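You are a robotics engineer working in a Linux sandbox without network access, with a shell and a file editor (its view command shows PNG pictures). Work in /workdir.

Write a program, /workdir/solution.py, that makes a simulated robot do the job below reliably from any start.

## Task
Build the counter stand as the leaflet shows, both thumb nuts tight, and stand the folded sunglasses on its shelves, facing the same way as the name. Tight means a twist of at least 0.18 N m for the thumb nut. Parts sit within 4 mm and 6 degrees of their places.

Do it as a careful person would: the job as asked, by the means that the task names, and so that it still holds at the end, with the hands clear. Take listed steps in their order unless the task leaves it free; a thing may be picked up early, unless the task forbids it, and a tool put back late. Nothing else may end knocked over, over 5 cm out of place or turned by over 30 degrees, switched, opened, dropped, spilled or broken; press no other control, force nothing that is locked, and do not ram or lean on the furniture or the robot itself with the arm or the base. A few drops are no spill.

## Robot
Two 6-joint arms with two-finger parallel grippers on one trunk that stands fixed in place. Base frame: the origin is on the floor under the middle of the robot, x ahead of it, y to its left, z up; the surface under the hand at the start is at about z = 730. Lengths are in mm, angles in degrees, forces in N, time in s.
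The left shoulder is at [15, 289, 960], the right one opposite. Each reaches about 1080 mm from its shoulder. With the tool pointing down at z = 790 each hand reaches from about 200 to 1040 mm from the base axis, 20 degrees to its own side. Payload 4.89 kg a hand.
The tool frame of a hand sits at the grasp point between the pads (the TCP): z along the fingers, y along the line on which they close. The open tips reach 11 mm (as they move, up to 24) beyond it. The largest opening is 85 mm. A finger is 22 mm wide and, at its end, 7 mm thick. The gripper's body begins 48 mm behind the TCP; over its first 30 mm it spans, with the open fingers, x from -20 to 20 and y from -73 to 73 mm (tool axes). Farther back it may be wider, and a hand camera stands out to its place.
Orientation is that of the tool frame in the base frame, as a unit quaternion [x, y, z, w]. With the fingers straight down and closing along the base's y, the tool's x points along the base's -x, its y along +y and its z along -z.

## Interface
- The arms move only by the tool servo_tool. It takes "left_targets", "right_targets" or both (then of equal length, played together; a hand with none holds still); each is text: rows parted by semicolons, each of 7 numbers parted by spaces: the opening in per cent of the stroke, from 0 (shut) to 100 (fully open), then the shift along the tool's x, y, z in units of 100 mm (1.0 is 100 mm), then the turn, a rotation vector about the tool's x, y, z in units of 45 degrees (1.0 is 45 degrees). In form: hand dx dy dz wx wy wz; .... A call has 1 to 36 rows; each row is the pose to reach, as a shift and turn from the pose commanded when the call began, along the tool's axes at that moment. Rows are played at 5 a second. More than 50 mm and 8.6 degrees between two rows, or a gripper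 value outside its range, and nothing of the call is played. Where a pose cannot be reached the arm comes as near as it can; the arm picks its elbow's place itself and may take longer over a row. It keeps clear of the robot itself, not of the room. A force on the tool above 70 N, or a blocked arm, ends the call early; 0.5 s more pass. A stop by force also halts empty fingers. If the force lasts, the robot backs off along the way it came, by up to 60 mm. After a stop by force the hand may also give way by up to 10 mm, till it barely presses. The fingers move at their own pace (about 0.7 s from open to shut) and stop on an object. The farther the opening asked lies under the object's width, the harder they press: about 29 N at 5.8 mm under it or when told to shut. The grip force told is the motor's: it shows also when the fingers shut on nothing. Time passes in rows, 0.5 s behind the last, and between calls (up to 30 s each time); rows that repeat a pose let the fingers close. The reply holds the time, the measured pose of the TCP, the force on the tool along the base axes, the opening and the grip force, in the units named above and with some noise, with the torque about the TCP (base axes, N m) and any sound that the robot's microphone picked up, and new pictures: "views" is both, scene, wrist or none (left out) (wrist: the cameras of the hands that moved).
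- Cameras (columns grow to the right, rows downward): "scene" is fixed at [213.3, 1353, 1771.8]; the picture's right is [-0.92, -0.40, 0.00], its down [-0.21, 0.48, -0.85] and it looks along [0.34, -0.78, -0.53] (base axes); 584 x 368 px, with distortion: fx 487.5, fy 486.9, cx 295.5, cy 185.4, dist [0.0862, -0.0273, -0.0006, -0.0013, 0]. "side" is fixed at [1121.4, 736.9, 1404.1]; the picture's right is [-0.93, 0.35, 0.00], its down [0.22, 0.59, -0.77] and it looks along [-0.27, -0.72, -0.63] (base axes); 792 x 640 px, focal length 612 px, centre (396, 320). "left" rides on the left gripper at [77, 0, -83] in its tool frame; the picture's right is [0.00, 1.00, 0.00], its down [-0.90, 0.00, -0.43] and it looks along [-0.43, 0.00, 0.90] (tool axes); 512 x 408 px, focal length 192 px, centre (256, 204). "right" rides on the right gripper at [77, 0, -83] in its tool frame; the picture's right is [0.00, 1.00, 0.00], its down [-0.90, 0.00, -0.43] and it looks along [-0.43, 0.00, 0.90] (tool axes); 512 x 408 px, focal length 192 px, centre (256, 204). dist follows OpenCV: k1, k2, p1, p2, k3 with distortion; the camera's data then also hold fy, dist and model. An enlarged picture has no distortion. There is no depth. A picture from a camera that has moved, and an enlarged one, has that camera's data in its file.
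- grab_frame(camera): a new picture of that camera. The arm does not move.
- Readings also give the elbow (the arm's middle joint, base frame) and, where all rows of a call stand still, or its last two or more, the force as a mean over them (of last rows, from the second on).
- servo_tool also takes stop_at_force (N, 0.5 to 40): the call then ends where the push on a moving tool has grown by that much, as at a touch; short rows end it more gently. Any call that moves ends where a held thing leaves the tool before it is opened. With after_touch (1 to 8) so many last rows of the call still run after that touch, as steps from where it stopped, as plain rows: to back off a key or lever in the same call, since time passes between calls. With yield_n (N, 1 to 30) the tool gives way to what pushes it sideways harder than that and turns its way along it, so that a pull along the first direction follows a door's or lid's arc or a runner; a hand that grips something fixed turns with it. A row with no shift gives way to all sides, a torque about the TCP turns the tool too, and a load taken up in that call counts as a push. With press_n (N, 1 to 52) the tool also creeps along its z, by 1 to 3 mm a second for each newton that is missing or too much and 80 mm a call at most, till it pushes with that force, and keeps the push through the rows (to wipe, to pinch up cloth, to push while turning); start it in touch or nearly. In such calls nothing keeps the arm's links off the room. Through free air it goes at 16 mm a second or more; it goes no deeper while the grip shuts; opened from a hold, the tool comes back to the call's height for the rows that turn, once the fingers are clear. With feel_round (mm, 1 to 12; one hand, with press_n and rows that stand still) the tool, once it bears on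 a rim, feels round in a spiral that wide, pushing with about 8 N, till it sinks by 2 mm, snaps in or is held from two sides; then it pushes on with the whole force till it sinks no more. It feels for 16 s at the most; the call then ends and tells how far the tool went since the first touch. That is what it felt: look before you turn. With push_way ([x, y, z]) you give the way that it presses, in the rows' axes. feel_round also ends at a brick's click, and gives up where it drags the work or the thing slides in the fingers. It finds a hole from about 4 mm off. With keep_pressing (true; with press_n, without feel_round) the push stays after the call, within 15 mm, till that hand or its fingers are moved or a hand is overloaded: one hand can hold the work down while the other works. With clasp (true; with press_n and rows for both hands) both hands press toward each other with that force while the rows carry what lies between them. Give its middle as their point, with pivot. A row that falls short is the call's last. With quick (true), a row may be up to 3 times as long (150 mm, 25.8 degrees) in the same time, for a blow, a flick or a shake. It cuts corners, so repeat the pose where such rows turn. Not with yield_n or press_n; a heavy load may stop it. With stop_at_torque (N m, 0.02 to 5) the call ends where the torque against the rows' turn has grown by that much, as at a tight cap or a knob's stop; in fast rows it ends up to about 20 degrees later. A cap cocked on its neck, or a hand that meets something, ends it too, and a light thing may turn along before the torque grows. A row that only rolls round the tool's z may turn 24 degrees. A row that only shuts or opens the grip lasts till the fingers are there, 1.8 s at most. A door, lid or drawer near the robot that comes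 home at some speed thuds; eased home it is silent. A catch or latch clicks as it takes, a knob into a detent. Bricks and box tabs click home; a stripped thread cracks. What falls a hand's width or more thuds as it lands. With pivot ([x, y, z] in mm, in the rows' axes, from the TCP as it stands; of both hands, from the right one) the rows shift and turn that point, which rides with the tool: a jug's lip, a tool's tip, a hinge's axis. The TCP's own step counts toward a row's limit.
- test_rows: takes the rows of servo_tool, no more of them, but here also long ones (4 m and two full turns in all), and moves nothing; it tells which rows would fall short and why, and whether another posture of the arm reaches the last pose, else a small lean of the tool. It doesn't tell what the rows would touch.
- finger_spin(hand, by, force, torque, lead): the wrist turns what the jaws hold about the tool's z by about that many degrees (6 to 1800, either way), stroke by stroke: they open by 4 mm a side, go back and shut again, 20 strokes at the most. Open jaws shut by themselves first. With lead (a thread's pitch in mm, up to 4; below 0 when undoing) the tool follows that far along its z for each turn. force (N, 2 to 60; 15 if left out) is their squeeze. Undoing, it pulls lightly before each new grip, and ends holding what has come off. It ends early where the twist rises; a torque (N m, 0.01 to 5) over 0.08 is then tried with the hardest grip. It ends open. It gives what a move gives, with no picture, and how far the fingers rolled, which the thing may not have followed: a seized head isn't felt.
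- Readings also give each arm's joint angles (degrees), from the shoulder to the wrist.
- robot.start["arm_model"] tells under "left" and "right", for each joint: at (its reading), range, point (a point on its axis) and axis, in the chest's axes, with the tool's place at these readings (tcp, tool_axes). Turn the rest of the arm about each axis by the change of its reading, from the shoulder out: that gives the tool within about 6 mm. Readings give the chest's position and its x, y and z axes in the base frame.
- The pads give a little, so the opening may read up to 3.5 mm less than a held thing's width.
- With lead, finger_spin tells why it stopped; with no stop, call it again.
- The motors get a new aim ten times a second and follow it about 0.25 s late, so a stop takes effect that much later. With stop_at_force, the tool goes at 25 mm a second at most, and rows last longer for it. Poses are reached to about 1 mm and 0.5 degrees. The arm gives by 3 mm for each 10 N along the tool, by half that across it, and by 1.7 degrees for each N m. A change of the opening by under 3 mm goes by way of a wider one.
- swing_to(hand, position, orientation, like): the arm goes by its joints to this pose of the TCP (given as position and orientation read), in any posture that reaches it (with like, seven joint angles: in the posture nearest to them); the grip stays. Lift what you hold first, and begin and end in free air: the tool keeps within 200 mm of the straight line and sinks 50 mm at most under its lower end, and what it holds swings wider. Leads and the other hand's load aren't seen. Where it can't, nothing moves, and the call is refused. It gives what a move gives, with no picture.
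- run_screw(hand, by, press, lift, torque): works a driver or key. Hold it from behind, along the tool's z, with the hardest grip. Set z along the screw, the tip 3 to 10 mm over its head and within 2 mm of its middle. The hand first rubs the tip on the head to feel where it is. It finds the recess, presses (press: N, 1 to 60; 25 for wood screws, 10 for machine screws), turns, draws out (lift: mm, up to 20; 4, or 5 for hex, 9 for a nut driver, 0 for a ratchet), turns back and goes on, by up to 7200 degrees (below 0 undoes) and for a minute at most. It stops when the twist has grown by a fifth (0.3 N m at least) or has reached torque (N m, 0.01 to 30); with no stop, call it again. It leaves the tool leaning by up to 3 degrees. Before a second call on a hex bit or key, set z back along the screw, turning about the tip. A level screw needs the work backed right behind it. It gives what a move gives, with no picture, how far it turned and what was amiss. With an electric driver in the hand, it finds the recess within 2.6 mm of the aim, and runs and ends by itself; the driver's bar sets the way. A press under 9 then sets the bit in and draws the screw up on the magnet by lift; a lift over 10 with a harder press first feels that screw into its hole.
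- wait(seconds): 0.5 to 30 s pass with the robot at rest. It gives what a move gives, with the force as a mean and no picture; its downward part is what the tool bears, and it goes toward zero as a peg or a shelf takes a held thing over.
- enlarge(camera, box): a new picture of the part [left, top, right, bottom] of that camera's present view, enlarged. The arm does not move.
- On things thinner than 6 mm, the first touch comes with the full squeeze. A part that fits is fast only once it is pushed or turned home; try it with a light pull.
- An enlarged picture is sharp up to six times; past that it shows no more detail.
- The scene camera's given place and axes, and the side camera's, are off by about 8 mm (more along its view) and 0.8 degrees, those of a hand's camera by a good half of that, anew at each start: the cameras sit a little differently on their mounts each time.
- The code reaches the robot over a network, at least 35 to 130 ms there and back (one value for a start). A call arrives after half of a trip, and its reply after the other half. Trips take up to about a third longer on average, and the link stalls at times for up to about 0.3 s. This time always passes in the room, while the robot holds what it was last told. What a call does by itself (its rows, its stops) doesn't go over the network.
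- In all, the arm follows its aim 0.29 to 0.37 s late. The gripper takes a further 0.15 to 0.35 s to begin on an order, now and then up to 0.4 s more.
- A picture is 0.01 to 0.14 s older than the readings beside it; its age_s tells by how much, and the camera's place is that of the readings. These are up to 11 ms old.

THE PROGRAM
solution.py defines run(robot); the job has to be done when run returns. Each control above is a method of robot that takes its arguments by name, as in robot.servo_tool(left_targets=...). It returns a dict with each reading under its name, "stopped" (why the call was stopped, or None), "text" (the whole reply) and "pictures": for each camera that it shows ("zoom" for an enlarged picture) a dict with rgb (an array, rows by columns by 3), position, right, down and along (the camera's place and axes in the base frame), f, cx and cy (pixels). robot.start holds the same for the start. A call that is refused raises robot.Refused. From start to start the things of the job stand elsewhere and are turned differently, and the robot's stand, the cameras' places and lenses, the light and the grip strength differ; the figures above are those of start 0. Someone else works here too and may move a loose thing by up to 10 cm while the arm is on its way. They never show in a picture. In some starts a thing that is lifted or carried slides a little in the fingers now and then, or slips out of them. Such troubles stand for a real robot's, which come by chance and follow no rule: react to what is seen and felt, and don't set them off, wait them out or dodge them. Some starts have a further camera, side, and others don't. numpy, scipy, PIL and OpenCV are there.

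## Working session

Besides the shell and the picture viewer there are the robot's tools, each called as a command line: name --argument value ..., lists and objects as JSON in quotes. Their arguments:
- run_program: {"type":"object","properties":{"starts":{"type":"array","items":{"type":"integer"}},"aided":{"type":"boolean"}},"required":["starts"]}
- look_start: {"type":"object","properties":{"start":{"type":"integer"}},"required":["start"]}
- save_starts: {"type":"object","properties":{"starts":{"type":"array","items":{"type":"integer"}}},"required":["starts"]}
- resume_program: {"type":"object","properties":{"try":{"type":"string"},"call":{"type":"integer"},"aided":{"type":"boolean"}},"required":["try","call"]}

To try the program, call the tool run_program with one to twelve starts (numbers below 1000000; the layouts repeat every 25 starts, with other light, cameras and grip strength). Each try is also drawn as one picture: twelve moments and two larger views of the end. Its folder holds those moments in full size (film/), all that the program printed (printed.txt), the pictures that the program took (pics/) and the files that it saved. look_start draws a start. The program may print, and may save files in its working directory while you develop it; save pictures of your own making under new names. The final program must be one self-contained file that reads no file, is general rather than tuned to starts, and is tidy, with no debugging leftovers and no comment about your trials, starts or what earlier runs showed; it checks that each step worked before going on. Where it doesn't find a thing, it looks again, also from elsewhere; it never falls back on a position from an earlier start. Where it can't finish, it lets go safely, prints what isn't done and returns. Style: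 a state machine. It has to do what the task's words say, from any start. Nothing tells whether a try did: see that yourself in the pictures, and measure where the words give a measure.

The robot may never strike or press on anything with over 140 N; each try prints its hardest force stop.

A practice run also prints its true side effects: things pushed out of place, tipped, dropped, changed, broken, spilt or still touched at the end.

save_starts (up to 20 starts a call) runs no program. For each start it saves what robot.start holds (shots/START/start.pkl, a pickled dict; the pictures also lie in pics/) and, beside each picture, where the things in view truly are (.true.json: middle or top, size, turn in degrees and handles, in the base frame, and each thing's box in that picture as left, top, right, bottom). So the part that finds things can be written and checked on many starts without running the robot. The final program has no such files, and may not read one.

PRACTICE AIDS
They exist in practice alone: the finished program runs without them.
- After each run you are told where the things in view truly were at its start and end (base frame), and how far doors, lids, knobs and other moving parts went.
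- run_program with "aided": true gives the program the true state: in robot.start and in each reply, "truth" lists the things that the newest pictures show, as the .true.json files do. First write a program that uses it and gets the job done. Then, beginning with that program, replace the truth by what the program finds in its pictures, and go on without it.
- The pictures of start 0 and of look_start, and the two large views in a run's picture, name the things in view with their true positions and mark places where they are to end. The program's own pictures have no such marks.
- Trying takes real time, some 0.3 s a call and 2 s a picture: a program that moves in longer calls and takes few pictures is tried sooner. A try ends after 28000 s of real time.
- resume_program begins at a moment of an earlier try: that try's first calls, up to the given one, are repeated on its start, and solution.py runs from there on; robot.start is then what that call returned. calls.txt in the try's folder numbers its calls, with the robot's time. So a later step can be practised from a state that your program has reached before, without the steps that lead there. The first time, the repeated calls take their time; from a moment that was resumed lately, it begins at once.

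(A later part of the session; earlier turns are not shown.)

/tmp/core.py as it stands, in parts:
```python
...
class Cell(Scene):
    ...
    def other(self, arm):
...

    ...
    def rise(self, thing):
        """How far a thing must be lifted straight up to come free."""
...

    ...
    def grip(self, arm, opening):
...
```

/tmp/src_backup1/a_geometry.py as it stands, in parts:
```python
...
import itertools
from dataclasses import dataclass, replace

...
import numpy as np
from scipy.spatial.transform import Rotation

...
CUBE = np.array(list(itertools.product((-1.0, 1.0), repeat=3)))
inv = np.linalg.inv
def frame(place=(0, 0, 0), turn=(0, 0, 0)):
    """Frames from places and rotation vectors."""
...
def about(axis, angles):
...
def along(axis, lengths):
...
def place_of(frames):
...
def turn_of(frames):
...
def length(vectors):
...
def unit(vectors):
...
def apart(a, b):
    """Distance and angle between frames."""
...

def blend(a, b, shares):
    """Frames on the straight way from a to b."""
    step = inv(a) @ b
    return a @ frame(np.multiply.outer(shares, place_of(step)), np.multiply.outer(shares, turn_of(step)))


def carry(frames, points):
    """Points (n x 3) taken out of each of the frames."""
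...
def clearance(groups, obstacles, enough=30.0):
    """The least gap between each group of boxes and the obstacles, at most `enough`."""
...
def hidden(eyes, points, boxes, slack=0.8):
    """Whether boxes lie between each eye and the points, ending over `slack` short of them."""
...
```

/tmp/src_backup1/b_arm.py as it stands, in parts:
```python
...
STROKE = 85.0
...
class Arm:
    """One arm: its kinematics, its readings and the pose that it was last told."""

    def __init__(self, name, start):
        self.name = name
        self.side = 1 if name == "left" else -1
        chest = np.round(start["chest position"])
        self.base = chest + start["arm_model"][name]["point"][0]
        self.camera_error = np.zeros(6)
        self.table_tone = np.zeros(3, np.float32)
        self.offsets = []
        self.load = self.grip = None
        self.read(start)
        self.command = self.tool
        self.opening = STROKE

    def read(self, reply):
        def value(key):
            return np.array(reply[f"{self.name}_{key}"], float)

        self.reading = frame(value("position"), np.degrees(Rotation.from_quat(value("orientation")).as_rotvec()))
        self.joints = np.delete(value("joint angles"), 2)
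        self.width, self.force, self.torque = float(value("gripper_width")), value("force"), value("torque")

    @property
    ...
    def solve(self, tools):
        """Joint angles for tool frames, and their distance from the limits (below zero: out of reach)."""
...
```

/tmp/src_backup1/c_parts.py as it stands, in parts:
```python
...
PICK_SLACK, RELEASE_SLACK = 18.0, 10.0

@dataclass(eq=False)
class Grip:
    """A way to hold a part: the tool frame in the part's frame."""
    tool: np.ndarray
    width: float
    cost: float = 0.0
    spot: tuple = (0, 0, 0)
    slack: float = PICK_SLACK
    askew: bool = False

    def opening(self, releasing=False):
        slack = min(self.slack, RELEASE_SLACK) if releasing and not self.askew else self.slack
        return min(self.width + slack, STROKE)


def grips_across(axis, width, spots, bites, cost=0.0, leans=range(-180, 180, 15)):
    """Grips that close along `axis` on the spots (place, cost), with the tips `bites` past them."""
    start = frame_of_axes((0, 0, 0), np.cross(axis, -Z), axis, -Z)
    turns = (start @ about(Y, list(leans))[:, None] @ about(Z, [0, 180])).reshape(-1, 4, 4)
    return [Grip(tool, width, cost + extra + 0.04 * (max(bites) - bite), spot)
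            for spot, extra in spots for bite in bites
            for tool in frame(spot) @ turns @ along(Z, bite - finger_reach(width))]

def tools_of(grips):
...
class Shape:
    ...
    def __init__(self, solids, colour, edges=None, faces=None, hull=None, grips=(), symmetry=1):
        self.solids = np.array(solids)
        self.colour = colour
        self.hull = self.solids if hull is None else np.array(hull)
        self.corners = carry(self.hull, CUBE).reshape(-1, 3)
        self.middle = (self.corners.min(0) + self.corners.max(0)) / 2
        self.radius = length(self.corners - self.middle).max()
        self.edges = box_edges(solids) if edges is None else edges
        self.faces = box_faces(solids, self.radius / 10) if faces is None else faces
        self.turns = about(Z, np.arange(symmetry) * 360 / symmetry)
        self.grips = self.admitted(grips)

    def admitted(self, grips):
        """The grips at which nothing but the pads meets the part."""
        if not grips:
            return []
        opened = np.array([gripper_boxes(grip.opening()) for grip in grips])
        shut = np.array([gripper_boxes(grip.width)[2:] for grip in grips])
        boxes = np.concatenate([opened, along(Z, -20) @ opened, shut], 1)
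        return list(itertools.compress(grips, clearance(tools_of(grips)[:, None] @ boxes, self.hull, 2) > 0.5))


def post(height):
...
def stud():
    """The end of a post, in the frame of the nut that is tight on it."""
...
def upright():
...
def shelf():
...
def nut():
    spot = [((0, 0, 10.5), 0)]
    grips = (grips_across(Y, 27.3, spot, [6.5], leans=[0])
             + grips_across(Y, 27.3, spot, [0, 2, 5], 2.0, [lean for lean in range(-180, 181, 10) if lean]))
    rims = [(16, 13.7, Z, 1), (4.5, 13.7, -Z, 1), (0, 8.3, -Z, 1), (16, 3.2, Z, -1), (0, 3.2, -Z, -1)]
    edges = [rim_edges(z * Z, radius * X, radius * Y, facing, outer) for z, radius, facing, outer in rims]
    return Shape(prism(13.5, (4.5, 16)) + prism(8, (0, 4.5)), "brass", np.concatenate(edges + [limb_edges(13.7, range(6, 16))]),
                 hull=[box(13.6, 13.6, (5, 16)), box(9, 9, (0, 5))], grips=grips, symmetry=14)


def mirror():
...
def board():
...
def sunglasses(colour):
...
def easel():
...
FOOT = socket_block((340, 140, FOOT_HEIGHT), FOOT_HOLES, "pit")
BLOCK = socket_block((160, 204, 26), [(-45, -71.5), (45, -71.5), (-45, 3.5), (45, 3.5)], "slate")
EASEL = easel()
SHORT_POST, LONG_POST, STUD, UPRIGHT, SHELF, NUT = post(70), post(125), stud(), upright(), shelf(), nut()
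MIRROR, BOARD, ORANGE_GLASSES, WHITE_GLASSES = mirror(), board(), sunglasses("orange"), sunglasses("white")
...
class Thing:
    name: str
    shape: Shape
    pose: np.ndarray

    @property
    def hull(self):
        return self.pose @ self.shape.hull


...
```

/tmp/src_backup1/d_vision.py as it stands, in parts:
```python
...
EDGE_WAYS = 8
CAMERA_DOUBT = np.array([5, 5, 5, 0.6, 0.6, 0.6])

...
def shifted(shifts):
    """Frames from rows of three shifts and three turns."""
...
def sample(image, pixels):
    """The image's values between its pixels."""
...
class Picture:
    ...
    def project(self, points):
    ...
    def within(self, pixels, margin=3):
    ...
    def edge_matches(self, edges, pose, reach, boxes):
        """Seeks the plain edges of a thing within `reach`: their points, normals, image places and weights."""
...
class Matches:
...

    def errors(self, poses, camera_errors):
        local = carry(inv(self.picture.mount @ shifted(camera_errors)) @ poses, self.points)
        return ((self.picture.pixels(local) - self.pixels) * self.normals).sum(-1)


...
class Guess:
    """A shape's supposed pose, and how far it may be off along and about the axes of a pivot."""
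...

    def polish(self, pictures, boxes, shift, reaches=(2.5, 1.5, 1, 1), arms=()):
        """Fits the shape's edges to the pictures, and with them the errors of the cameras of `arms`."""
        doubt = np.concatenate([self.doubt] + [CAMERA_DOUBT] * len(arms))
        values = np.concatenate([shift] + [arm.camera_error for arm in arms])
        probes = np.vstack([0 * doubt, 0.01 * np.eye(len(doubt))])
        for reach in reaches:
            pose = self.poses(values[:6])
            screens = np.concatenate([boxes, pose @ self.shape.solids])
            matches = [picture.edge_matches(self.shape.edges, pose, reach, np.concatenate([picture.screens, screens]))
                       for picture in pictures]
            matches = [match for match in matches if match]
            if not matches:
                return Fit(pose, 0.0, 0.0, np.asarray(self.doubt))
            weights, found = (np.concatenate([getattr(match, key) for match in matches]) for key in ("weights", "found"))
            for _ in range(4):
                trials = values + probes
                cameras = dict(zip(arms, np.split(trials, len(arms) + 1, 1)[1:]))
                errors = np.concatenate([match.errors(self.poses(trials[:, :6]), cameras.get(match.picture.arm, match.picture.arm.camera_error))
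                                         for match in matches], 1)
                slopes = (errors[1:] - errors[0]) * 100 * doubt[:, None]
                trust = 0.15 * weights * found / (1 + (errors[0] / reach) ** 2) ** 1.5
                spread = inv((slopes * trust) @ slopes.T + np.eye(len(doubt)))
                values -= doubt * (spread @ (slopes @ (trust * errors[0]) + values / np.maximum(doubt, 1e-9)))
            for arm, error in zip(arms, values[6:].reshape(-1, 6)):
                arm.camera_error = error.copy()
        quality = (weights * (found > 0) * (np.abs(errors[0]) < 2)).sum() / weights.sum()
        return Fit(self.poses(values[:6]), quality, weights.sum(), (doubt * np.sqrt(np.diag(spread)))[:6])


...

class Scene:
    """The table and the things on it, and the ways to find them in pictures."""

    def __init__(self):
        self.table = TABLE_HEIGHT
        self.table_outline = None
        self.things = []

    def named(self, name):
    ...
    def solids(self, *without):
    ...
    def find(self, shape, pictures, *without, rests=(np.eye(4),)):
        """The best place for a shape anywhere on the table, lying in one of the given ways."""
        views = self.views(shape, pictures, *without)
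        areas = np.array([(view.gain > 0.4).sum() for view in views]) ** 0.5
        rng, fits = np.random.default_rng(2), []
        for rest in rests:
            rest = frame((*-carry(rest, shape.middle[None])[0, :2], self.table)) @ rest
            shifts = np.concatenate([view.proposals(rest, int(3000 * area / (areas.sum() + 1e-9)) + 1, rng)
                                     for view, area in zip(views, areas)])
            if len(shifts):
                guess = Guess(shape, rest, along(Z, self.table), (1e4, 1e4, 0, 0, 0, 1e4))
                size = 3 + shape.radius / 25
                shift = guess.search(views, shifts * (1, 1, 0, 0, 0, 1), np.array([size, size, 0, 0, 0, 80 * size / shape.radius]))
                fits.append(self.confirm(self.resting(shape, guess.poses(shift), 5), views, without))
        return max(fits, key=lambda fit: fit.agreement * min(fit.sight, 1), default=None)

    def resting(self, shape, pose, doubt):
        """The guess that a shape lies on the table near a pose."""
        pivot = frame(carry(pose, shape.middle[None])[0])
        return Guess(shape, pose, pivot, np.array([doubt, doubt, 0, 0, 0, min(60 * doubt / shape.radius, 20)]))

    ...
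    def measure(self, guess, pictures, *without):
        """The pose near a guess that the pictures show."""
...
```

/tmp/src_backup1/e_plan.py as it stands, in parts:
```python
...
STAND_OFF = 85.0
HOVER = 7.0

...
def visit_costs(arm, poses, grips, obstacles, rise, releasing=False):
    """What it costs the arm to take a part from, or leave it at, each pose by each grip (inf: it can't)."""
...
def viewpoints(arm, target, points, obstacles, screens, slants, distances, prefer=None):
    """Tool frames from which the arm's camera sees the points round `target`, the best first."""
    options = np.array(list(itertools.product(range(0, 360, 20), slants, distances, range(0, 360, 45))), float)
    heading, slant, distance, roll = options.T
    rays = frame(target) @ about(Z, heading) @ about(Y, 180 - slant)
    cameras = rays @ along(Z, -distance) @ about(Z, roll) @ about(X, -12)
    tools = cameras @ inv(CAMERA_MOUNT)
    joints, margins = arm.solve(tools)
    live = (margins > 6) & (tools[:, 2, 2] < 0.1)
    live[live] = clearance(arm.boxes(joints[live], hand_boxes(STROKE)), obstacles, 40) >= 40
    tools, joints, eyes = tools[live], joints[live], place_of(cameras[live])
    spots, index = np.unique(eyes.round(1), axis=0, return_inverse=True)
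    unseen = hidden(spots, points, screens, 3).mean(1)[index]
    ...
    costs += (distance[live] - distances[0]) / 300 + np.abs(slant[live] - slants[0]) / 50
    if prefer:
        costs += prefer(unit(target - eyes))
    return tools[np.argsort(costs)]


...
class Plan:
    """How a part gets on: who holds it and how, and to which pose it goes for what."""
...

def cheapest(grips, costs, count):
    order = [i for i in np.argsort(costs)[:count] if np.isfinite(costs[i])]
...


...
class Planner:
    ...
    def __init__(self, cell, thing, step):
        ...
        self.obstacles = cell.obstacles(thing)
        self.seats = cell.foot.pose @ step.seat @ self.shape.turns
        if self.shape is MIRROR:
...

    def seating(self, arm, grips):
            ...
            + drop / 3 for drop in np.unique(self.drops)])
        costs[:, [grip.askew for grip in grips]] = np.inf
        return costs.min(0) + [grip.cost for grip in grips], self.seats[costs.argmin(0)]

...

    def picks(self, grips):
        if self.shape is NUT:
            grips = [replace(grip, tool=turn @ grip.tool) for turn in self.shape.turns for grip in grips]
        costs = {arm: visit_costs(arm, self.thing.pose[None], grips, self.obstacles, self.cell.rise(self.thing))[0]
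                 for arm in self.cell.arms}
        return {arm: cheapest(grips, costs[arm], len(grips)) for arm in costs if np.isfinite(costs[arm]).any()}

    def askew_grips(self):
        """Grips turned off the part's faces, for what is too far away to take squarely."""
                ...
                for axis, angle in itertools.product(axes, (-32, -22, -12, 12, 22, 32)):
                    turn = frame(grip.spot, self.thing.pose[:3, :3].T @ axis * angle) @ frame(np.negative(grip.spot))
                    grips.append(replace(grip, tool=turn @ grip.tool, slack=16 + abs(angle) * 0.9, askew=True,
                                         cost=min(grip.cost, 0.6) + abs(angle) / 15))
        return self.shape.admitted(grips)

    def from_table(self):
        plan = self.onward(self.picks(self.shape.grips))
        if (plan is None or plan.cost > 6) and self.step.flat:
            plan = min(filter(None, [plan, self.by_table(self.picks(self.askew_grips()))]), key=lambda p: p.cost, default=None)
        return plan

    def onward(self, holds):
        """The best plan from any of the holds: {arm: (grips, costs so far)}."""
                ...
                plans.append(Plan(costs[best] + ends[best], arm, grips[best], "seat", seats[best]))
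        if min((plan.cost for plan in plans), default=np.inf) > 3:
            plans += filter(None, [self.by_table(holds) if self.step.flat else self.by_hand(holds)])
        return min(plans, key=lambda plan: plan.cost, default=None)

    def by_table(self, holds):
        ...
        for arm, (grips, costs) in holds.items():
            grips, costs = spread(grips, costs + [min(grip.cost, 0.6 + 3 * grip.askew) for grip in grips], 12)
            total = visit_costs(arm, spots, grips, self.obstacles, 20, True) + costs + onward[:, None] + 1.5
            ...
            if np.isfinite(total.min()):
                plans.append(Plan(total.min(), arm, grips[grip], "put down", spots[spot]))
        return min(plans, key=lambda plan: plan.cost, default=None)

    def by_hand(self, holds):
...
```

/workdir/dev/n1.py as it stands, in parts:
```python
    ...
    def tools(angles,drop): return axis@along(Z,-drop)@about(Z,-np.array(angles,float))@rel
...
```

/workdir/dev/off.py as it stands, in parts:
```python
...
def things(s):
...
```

```bash
cd /workdir; python - <<'E'
def sub(path,*pairs):
    s=open(path).read()
    for a,b in pairs:
        assert s.count(a)==1,(path,a,s.count(a))
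        s=s.replace(a,b)
    open(path,'w').write(s)
open('dev/ed.py','w').write('''def sub(path,*pairs):
    path='/workdir/'+path; s=open(path).read()
    for a,b in pairs:
        assert s.count(a)==1,(path,a,s.count(a))
        s=s.replace(a,b)
    open(path,'w').write(s)
''')
sub('src/a_geometry.py',
('from dataclasses import dataclass, replace','from dataclasses import dataclass, field, replace'),
('from scipy.spatial.transform','from scipy.spatial import ConvexHull\nfrom scipy.spatial.transform'),
('def blend(a, b, shares):','''def close(a, b, distance, angle):
    return np.all(np.less(apart(a, b), (distance, angle)))


def blend(a, b, shares):'''))
sub('src/b_arm.py',
('        self.load = self.grip = None\n','        self.load = self.grip = self.hold = None\n'),
('''        self.width, self.force, self.torque = float(value("gripper_width")), value("force"), value("torque")
''','''        self.width, self.squeeze = float(value("gripper_width")), float(value("finger_force"))
        self.force, self.torque = value("force"), value("torque")

    @property
    def holding(self):
        return self.width > 1.5 and self.squeeze > 2.5
'''),
('''its readings and the pose that it was last told."""''','''its readings and the pose that it was last told.

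    `load` is the thing in its hand, `grip` the grip meant for it and `hold` the tool's frame as seen in the thing's.
    """'''))
sub('src/c_parts.py',
('''    askew: bool = False

    def opening(self, releasing=False):
        slack = min(self.slack, RELEASE_SLACK) if releasing and not self.askew else self.slack
        return min(self.width + slack, STROKE)
''','''    skew: np.ndarray = field(default_factory=frame)

    def opening(self, releasing=False):
        return min(self.width + (min(self.slack, RELEASE_SLACK) if releasing else self.slack), STROKE)

    def taken(self):
        """The grip as the hand comes to it, before the closing fingers turn the part square."""
        return replace(self, tool=self.skew @ self.tool)
'''),
('''        return list(itertools.compress(grips, clearance(tools_of(grips)[:, None] @ boxes, self.hull, 2) > 0.5))
''','''        tools = tools_of([grip.taken() for grip in grips])
        return list(itertools.compress(grips, clearance(tools[:, None] @ boxes, self.hull, 2) > 0.5))

    @functools.cached_property
    def rests(self):
        """The ways in which the part may come to lie on a level surface, upright first."""
        volumes = np.abs(np.linalg.det(self.solids))
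        centre = volumes @ place_of(self.solids) / volumes.sum()
        planes = ConvexHull(carry(self.solids, CUBE).reshape(-1, 3)).equations
        heights = -planes @ (*centre, 1)
        rests = [frame()]
        for height, (*down, offset) in sorted(zip(heights, planes.tolist())):
            stable = height < 40 and (planes @ (*(centre + height * np.array(down)), 1)).max() < 1e-3
            if stable and all(((rest @ self.turns)[:, 2, :3] @ down).min() > -0.85 for rest in rests):
                turn = Rotation.align_vectors([-Z], [down])[0].as_rotvec(degrees=True)
                rests.append(frame(-offset * Z, turn))
        return rests
'''),
('''    spot = [((0, 0, 10.5), 0)]
    grips = (grips_across(Y, 27.3, spot, [6.5], leans=[0])
             + grips_across(Y, 27.3, spot, [0, 2, 5], 2.0, [lean for lean in range(-180, 181, 10) if lean]))
''','''    grips = grips_across(Y, 27.3, [((0, 0, 10), 0)], [5], 3.0, range(90, 271, 15))
    for lean in range(-60, 61, 10):
        bite = (11 - 11 * np.sin(np.radians(abs(lean)))) / np.cos(np.radians(lean))
        grips += grips_across(Y, 27.3, [((0, 0, 15), 0)], [bite], abs(lean) / 40, [lean])
'''),
('''EASEL = easel()
''','''BLOCK_PLACES = [("short post", frame((-45, -71.5, 6))), ("long post", frame((45, -71.5, 6))), ("mirror", frame((0, 81, 6))),
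                ("upright", frame((-45, 3.5, 6))), ("upright", frame((45, 3.5, 6), 180 * Z))]
NAME_FIELD = np.array([[(x, -14, z) for x in range(-52, 53)] for z in range(10, 23)], float)
SHORT_POST, LONG_POST, STUD, UPRIGHT, SHELF, NUT = post(70), post(125), stud(), upright(), shelf(), nut()
MIRROR, BOARD, EASEL = mirror(), board(), easel()
SHAPES = {"easel": EASEL, "foot": FOOT, "block": BLOCK, "short post": SHORT_POST, "long post": LONG_POST,
          "upright": UPRIGHT, "mirror": MIRROR, "orange glasses": sunglasses("orange"), "nut": NUT, "board": BOARD,
          "shelf": SHELF, "white glasses": sunglasses("white")}
XXX'''),
('''XXXSHORT_POST, LONG_POST, STUD, UPRIGHT, SHELF, NUT = post(70), post(125), stud(), upright(), shelf(), nut()
MIRROR, BOARD, ORANGE_GLASSES, WHITE_GLASSES = mirror(), board(), sunglasses("orange"), sunglasses("white")
''',''),
('''    name: str
    shape: Shape
    pose: np.ndarray

''','''    """A thing on the table, or on its `carrier`, from which it comes free when lifted by `rise`."""
    name: str
    pose: np.ndarray
    carrier: "Thing" = None
    rise: float = 15.0

    @property
    def shape(self):
        return SHAPES[self.name]

    @property
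    def corners(self):
        return carry(self.pose, self.shape.corners)

'''))
s=open('src/c_parts.py').read(); s=s[:s.index('@dataclass(eq=False)\nclass Step')]+'''@dataclass(eq=False)
class Step:
    """One part going to its seat (in the foot's frame), which it enters `entry` higher up.

    `supports` are the numbers of the steps whose parts it goes on, if not on the foot.
    """
    name: str
    seat: np.ndarray
    entry: float
    supports: tuple = ()


STEPS = [Step("short post", frame((-88, -6, 8)), 28), Step("long post", frame((88, -6, 8)), 28),
         Step("shelf", frame((-88, -6, 78)), 31, (0,)), Step("shelf", frame((88, -6, 133)), 31, (1,)),
         Step("nut", frame((-88, -6, 98)), 11, (2,)), Step("nut", frame((88, -6, 153)), 11, (3,)),
         Step("upright", frame((-62, 48, 8)), 28), Step("upright", frame((62, 48, 8), 180 * Z), 28),
         Step("mirror", frame((0, 48, 36)), 150, (6, 7)), Step("board", frame((0, 48, 174)), 12, (6, 7)),
         Step("orange glasses", frame((-88, -48.5, 84)), 6, (2,)),
         Step("white glasses", frame((88, -48.5, 139)), 6, (3,))]


'''
s=s.replace('''        self.turns = about(Z''','''        self.tall = np.ptp(self.corners[:, 2]) > 60
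        self.turns = about(Z''')
open('src/c_parts.py','w').write(s)

s=open('src/d_vision.py').read()
a=s.index('    def polish('); b=s.index('@dataclass\nclass Fit')
s=s[:a]+'''    def matches(self, picture, pose, reach, boxes):
        screens = np.concatenate([picture.screens, boxes, pose @ self.shape.solids])
        return picture.edge_matches(self.shape.edges, pose, reach, screens)

    def adjust(self, matches, shift, reach, arms=()):
        """Fits the shift to the matches, and with it the errors of the cameras of `arms`. Also gives the misses."""
        doubt = np.concatenate([self.doubt] + [CAMERA_DOUBT] * len(arms))
        values = np.concatenate([shift] + [arm.camera_error for arm in arms])
        probes = np.vstack([0 * doubt, 0.01 * np.eye(len(doubt))])
        weights = np.concatenate([match.weights * match.found for match in matches])
        for _ in range(4):
            shifts, *cameras = np.split(values + probes, len(arms) + 1, 1)
            poses, cameras = self.poses(shifts), dict(zip(arms, cameras))
            errors = np.concatenate([match.errors(poses, cameras.get(match.picture.arm)) for match in matches], 1)
            slopes = (errors[1:] - errors[0]) * 100 * doubt[:, None]
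            trust = 0.15 * weights / (1 + (errors[0] / reach) ** 2) ** 1.5
            values -= doubt * np.linalg.solve((slopes * trust) @ slopes.T + np.eye(len(doubt)),
                                              slopes @ (trust * errors[0]) + values / np.maximum(doubt, 1e-9))
        for arm, error in zip(arms, values[6:].reshape(-1, 6)):
            arm.camera_error = error
        return values[:6], errors[0]

    def polish(self, pictures, boxes, shift, reaches=(2.5, 1.5, 1, 1), arms=()):
        """Draws the shape's edges onto those in the pictures."""
        quality = 0.0
        for reach in reaches:
            matches = list(filter(None, (self.matches(picture, self.poses(shift), reach, boxes) for picture in pictures)))
            if matches:
                shift, misses = self.adjust(matches, shift, reach, arms)
                hits = (np.concatenate([match.found for match in matches]) > 0) & (np.abs(misses) < 2)
                quality = np.average(hits, weights=np.concatenate([match.weights for match in matches]))
        return Fit(self.poses(shift), quality)


'''+s[b:]
a=s.index('@dataclass\nclass Fit'); b=s.index('class Scene')
s=s[:a]+'''@dataclass
class Fit:
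    """A measured pose, the share of its edges that were found, how well it agrees and how much of it shows."""
    pose: np.ndarray
    quality: float = 0.0
    agreement: float = 0.0
    sight: float = 0.0

    @property
    def worth(self):
        return self.agreement * min(2 * self.sight, 1)

    @property
    def plausible(self):
        return self.worth > 0.12


'''+s[b:]
s+='''
    def expected(self, thing, doubt):
        """The guess that a thing is still about where it was."""
        if not thing.carrier:
            return self.resting(thing.shape, thing.pose, doubt)
        return Guess(thing.shape, thing.pose, thing.pose @ along(Z, 14), np.array([doubt, doubt, doubt, 1.5, 1.5, 2]))

    def riders(self, thing):
        return [other for other in self.things if other.carrier is thing]

    def relocate(self, thing, pictures, fallen=False):
        """Brings the poses of a thing and of its riders up to date. Tells whether the pictures show it."""
        riders = self.riders(thing)
        fit = self.measure(self.expected(thing, 3), pictures, thing)
        if fit.worth < 0.4 and (fallen or not thing.carrier):
            elsewhere = self.find(thing.shape, pictures, thing, *riders, rests=thing.shape.rests[:None if fallen else 1])
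            if elsewhere.worth > max(fit.worth + 0.12, FOUND):
                fit, thing.carrier = elsewhere, None
                fit.pose = min(fit.pose @ about(Z, [0, 180] if thing.name in ("block", "board") else [0]),
                               key=lambda pose: apart(pose, thing.pose)[1])
        if fit.plausible:
            for rider in riders:
                rider.pose = fit.pose @ inv(thing.pose) @ rider.pose
            thing.pose = fit.pose
        return fit.plausible

    def lacking(self, name):
        wanted = max(1, sum(step.name == name for step in STEPS))
        return wanted - len(self.named(name))

    def discover(self, name, pictures, rests=1):
        """Adds the things of a name that are still lacking, as far as the pictures show them."""
        for _ in range(self.lacking(name)):
            fit = self.find(SHAPES[name], pictures, rests=SHAPES[name].rests[:rests])
            if fit.worth > FOUND:
                self.things.append(Thing(name, fit.pose))
                if name == "block":
                    self.unpack(self.things[-1], pictures)

    def unpack(self, block, pictures):
        """Adds the parts that stand in the block, which also tell which way round it is."""
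        options = []
        for pose in block.pose @ about(Z, [0, 180]):
            parts = [Thing(name, pose @ place, block, 26) for name, place in BLOCK_PLACES]
            fits = [self.measure(self.expected(part, 1.5), pictures) for part in parts]
            options.append((sum(fit.worth for fit in fits), pose, parts, fits))
        _, block.pose, parts, fits = max(options, key=lambda option: option[0])
        self.things += [replace(part, pose=fit.pose) for part, fit in zip(parts, fits) if fit.agreement > 0]

    def calibrate(self, pictures):
        """Fits the errors of the hand cameras, and the foot's pose, to pictures of the foot."""
        foot, boxes = self.foot, self.solids(self.foot)
        arms = list(dict.fromkeys(picture.arm for picture in pictures))
        guess = Guess(FOOT, foot.pose, foot.pose, np.array([10, 10, 3, 0.05, 0.05, 3]))
        singles = [(picture, self.measure(self.resting(FOOT, foot.pose, 6), [picture], foot)) for picture in pictures]
        matches = [guess.matches(picture, fit.pose, 3, boxes) for picture, fit in singles if fit.plausible]
        shift = guess.adjust(matches, np.zeros(6), 12, arms)[0] if matches else np.zeros(6)
        fit = guess.polish(pictures, boxes, shift, (6, 4, 3, 2, 1.5, 1, 1), arms)
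        foot.pose = fit.pose
        return fit.quality > 0.5

    def lettering(self, board, pose, pictures):
        """How far the pictures speak for the name being on the front of a board at a pose (below zero: against)."""
        points, votes = carry(pose, NAME_FIELD), 0.0
        for picture in pictures:
            eye, pixels = place_of(picture.camera), picture.project(points)
            facing = unit(points.mean((0, 1)) - eye) @ pose[:3, 1]
            screens = np.concatenate([picture.screens, self.solids(board)])
            seen = picture.within(pixels).all(0) & ~hidden(eye, points[6], screens)
            if facing > 0.35 and seen.mean() > 0.4:
                light = sample(picture.tone, pixels)[:, seen, 1].mean(0)
                votes += np.clip(np.median(np.abs(light[4:] - light[:-4])) / 0.018 - 1, -1, 1)
        return votes
'''
open('src/d_vision.py','w').write(s)
sub('src/d_vision.py',
('''    def errors(self, poses, camera_errors):
        local = carry(inv(self.picture.mount @ shifted(camera_errors)) @ poses, self.points)
''','''    def errors(self, poses, camera_errors=None):
        cameras = self.picture.camera if camera_errors is None else self.picture.mount @ shifted(camera_errors)
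        local = carry(inv(cameras) @ poses, self.points)
'''),
('''        return max(fits, key=lambda fit: fit.agreement * min(fit.sight, 1), default=None)''','''        return max(fits, key=lambda fit: fit.worth, default=Fit(frame()))'''),
('''CAMERA_DOUBT = ''','''FOUND = 0.2
CAMERA_DOUBT = '''),
('''        return Guess(shape, pose, pivot, np.array([doubt, doubt, 0, 0, 0,''','''        return Guess(shape, pose, pivot, np.array([doubt, doubt, 0, 0, 0,'''))

sub('src/e_plan.py',
('HOVER = 7.0','HOVER = 16.0'),
('''        costs += prefer(unit(target - eyes))''','''        costs += prefer(unit(target - eyes), tools)'''),
('''        self.seats = cell.foot.pose @ step.seat @ self.shape.turns''','''        self.seats = cell.foot.pose @ step.seat @ self.shape.turns'''),
('''        costs[:, [grip.askew for grip in grips]] = np.inf
''','''        if self.shape is NUT:
            turned = [np.roll(costs, notches, 0) for notches in range(6)]
            costs = np.max(turned[:4], 0) + 0.4 * np.isinf(turned[4:]).sum(0)
'''),
('''        costs = {arm: visit_costs(arm, self.thing.pose[None], grips, self.obstacles, self.cell.rise(self.thing))[0]
                 for arm in self.cell.arms}
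''','''        taken, pose = [grip.taken() for grip in grips], self.thing.pose[None]
        skews = length(turn_of(np.array([grip.skew for grip in grips])))
        costs = {arm: visit_costs(arm, pose, taken, self.obstacles, self.thing.rise)[0] + (skews > 0) + skews / 15
                 for arm in self.cell.arms}
'''),
('''                    turn = frame(grip.spot, self.thing.pose[:3, :3].T @ axis * angle) @ frame(np.negative(grip.spot))
                    grips.append(replace(grip, tool=turn @ grip.tool, slack=16 + abs(angle) * 0.9, askew=True,
                                         cost=min(grip.cost, 0.6) + abs(angle) / 15))
''','''                    skew = frame(grip.spot, self.thing.pose[:3, :3].T @ axis * angle) @ frame(np.negative(grip.spot))
                    grips.append(replace(grip, skew=skew, slack=16 + abs(angle) * 0.9))
'''),
('''        if (plan is None or plan.cost > 6) and self.step.flat:
            plan = min(filter(None, [plan, self.by_table(self.picks(self.askew_grips()))]), key=lambda p: p.cost, default=None)
        return plan
''','''        if (plan is None or plan.cost > 6) and not self.thing.carrier:
            plan = best_of([plan, self.onward(self.picks(self.askew_grips()))])
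        return plan
'''),
('''        if min((plan.cost for plan in plans), default=np.inf) > 3:
            plans += filter(None, [self.by_table(holds) if self.step.flat else self.by_hand(holds)])
        return min(plans, key=lambda plan: plan.cost, default=None)
''','''        if min((plan.cost for plan in plans), default=np.inf) > 3 and not self.shape.tall:
            plans.append(self.by_table(holds))
        if min((plan.cost for plan in plans if plan), default=np.inf) > (3 if self.shape.tall else 9):
            plans.append(self.by_hand(holds))
        return best_of(plans)
'''),
('''[min(grip.cost, 0.6 + 3 * grip.askew) for grip in grips]''','''[min(grip.cost, 0.6) for grip in grips]'''),
('''                plans.append(Plan(total.min(), arm, grips[grip], "put down", spots[spot]))
        return min(plans, key=lambda plan: plan.cost, default=None)''','''                plans.append(Plan(total.min(), arm, grips[grip], "put down", spots[spot]))
        return best_of(plans)'''),
('''                break
        return min(plans, key=lambda plan: plan.cost, default=None)''','''                break
        return best_of(plans)'''),
('''def cheapest(''','''def best_of(plans):
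    return min(filter(None, plans), key=lambda plan: plan.cost, default=None)


def cheapest('''),
('''    def picks(self, grips):
''','''    def picks(self, grips):
        """For each arm, those of the grips by which it can take the thing, with their costs."""
        if not grips:
            return {}
'''))
E
```

```text
(no output)
```

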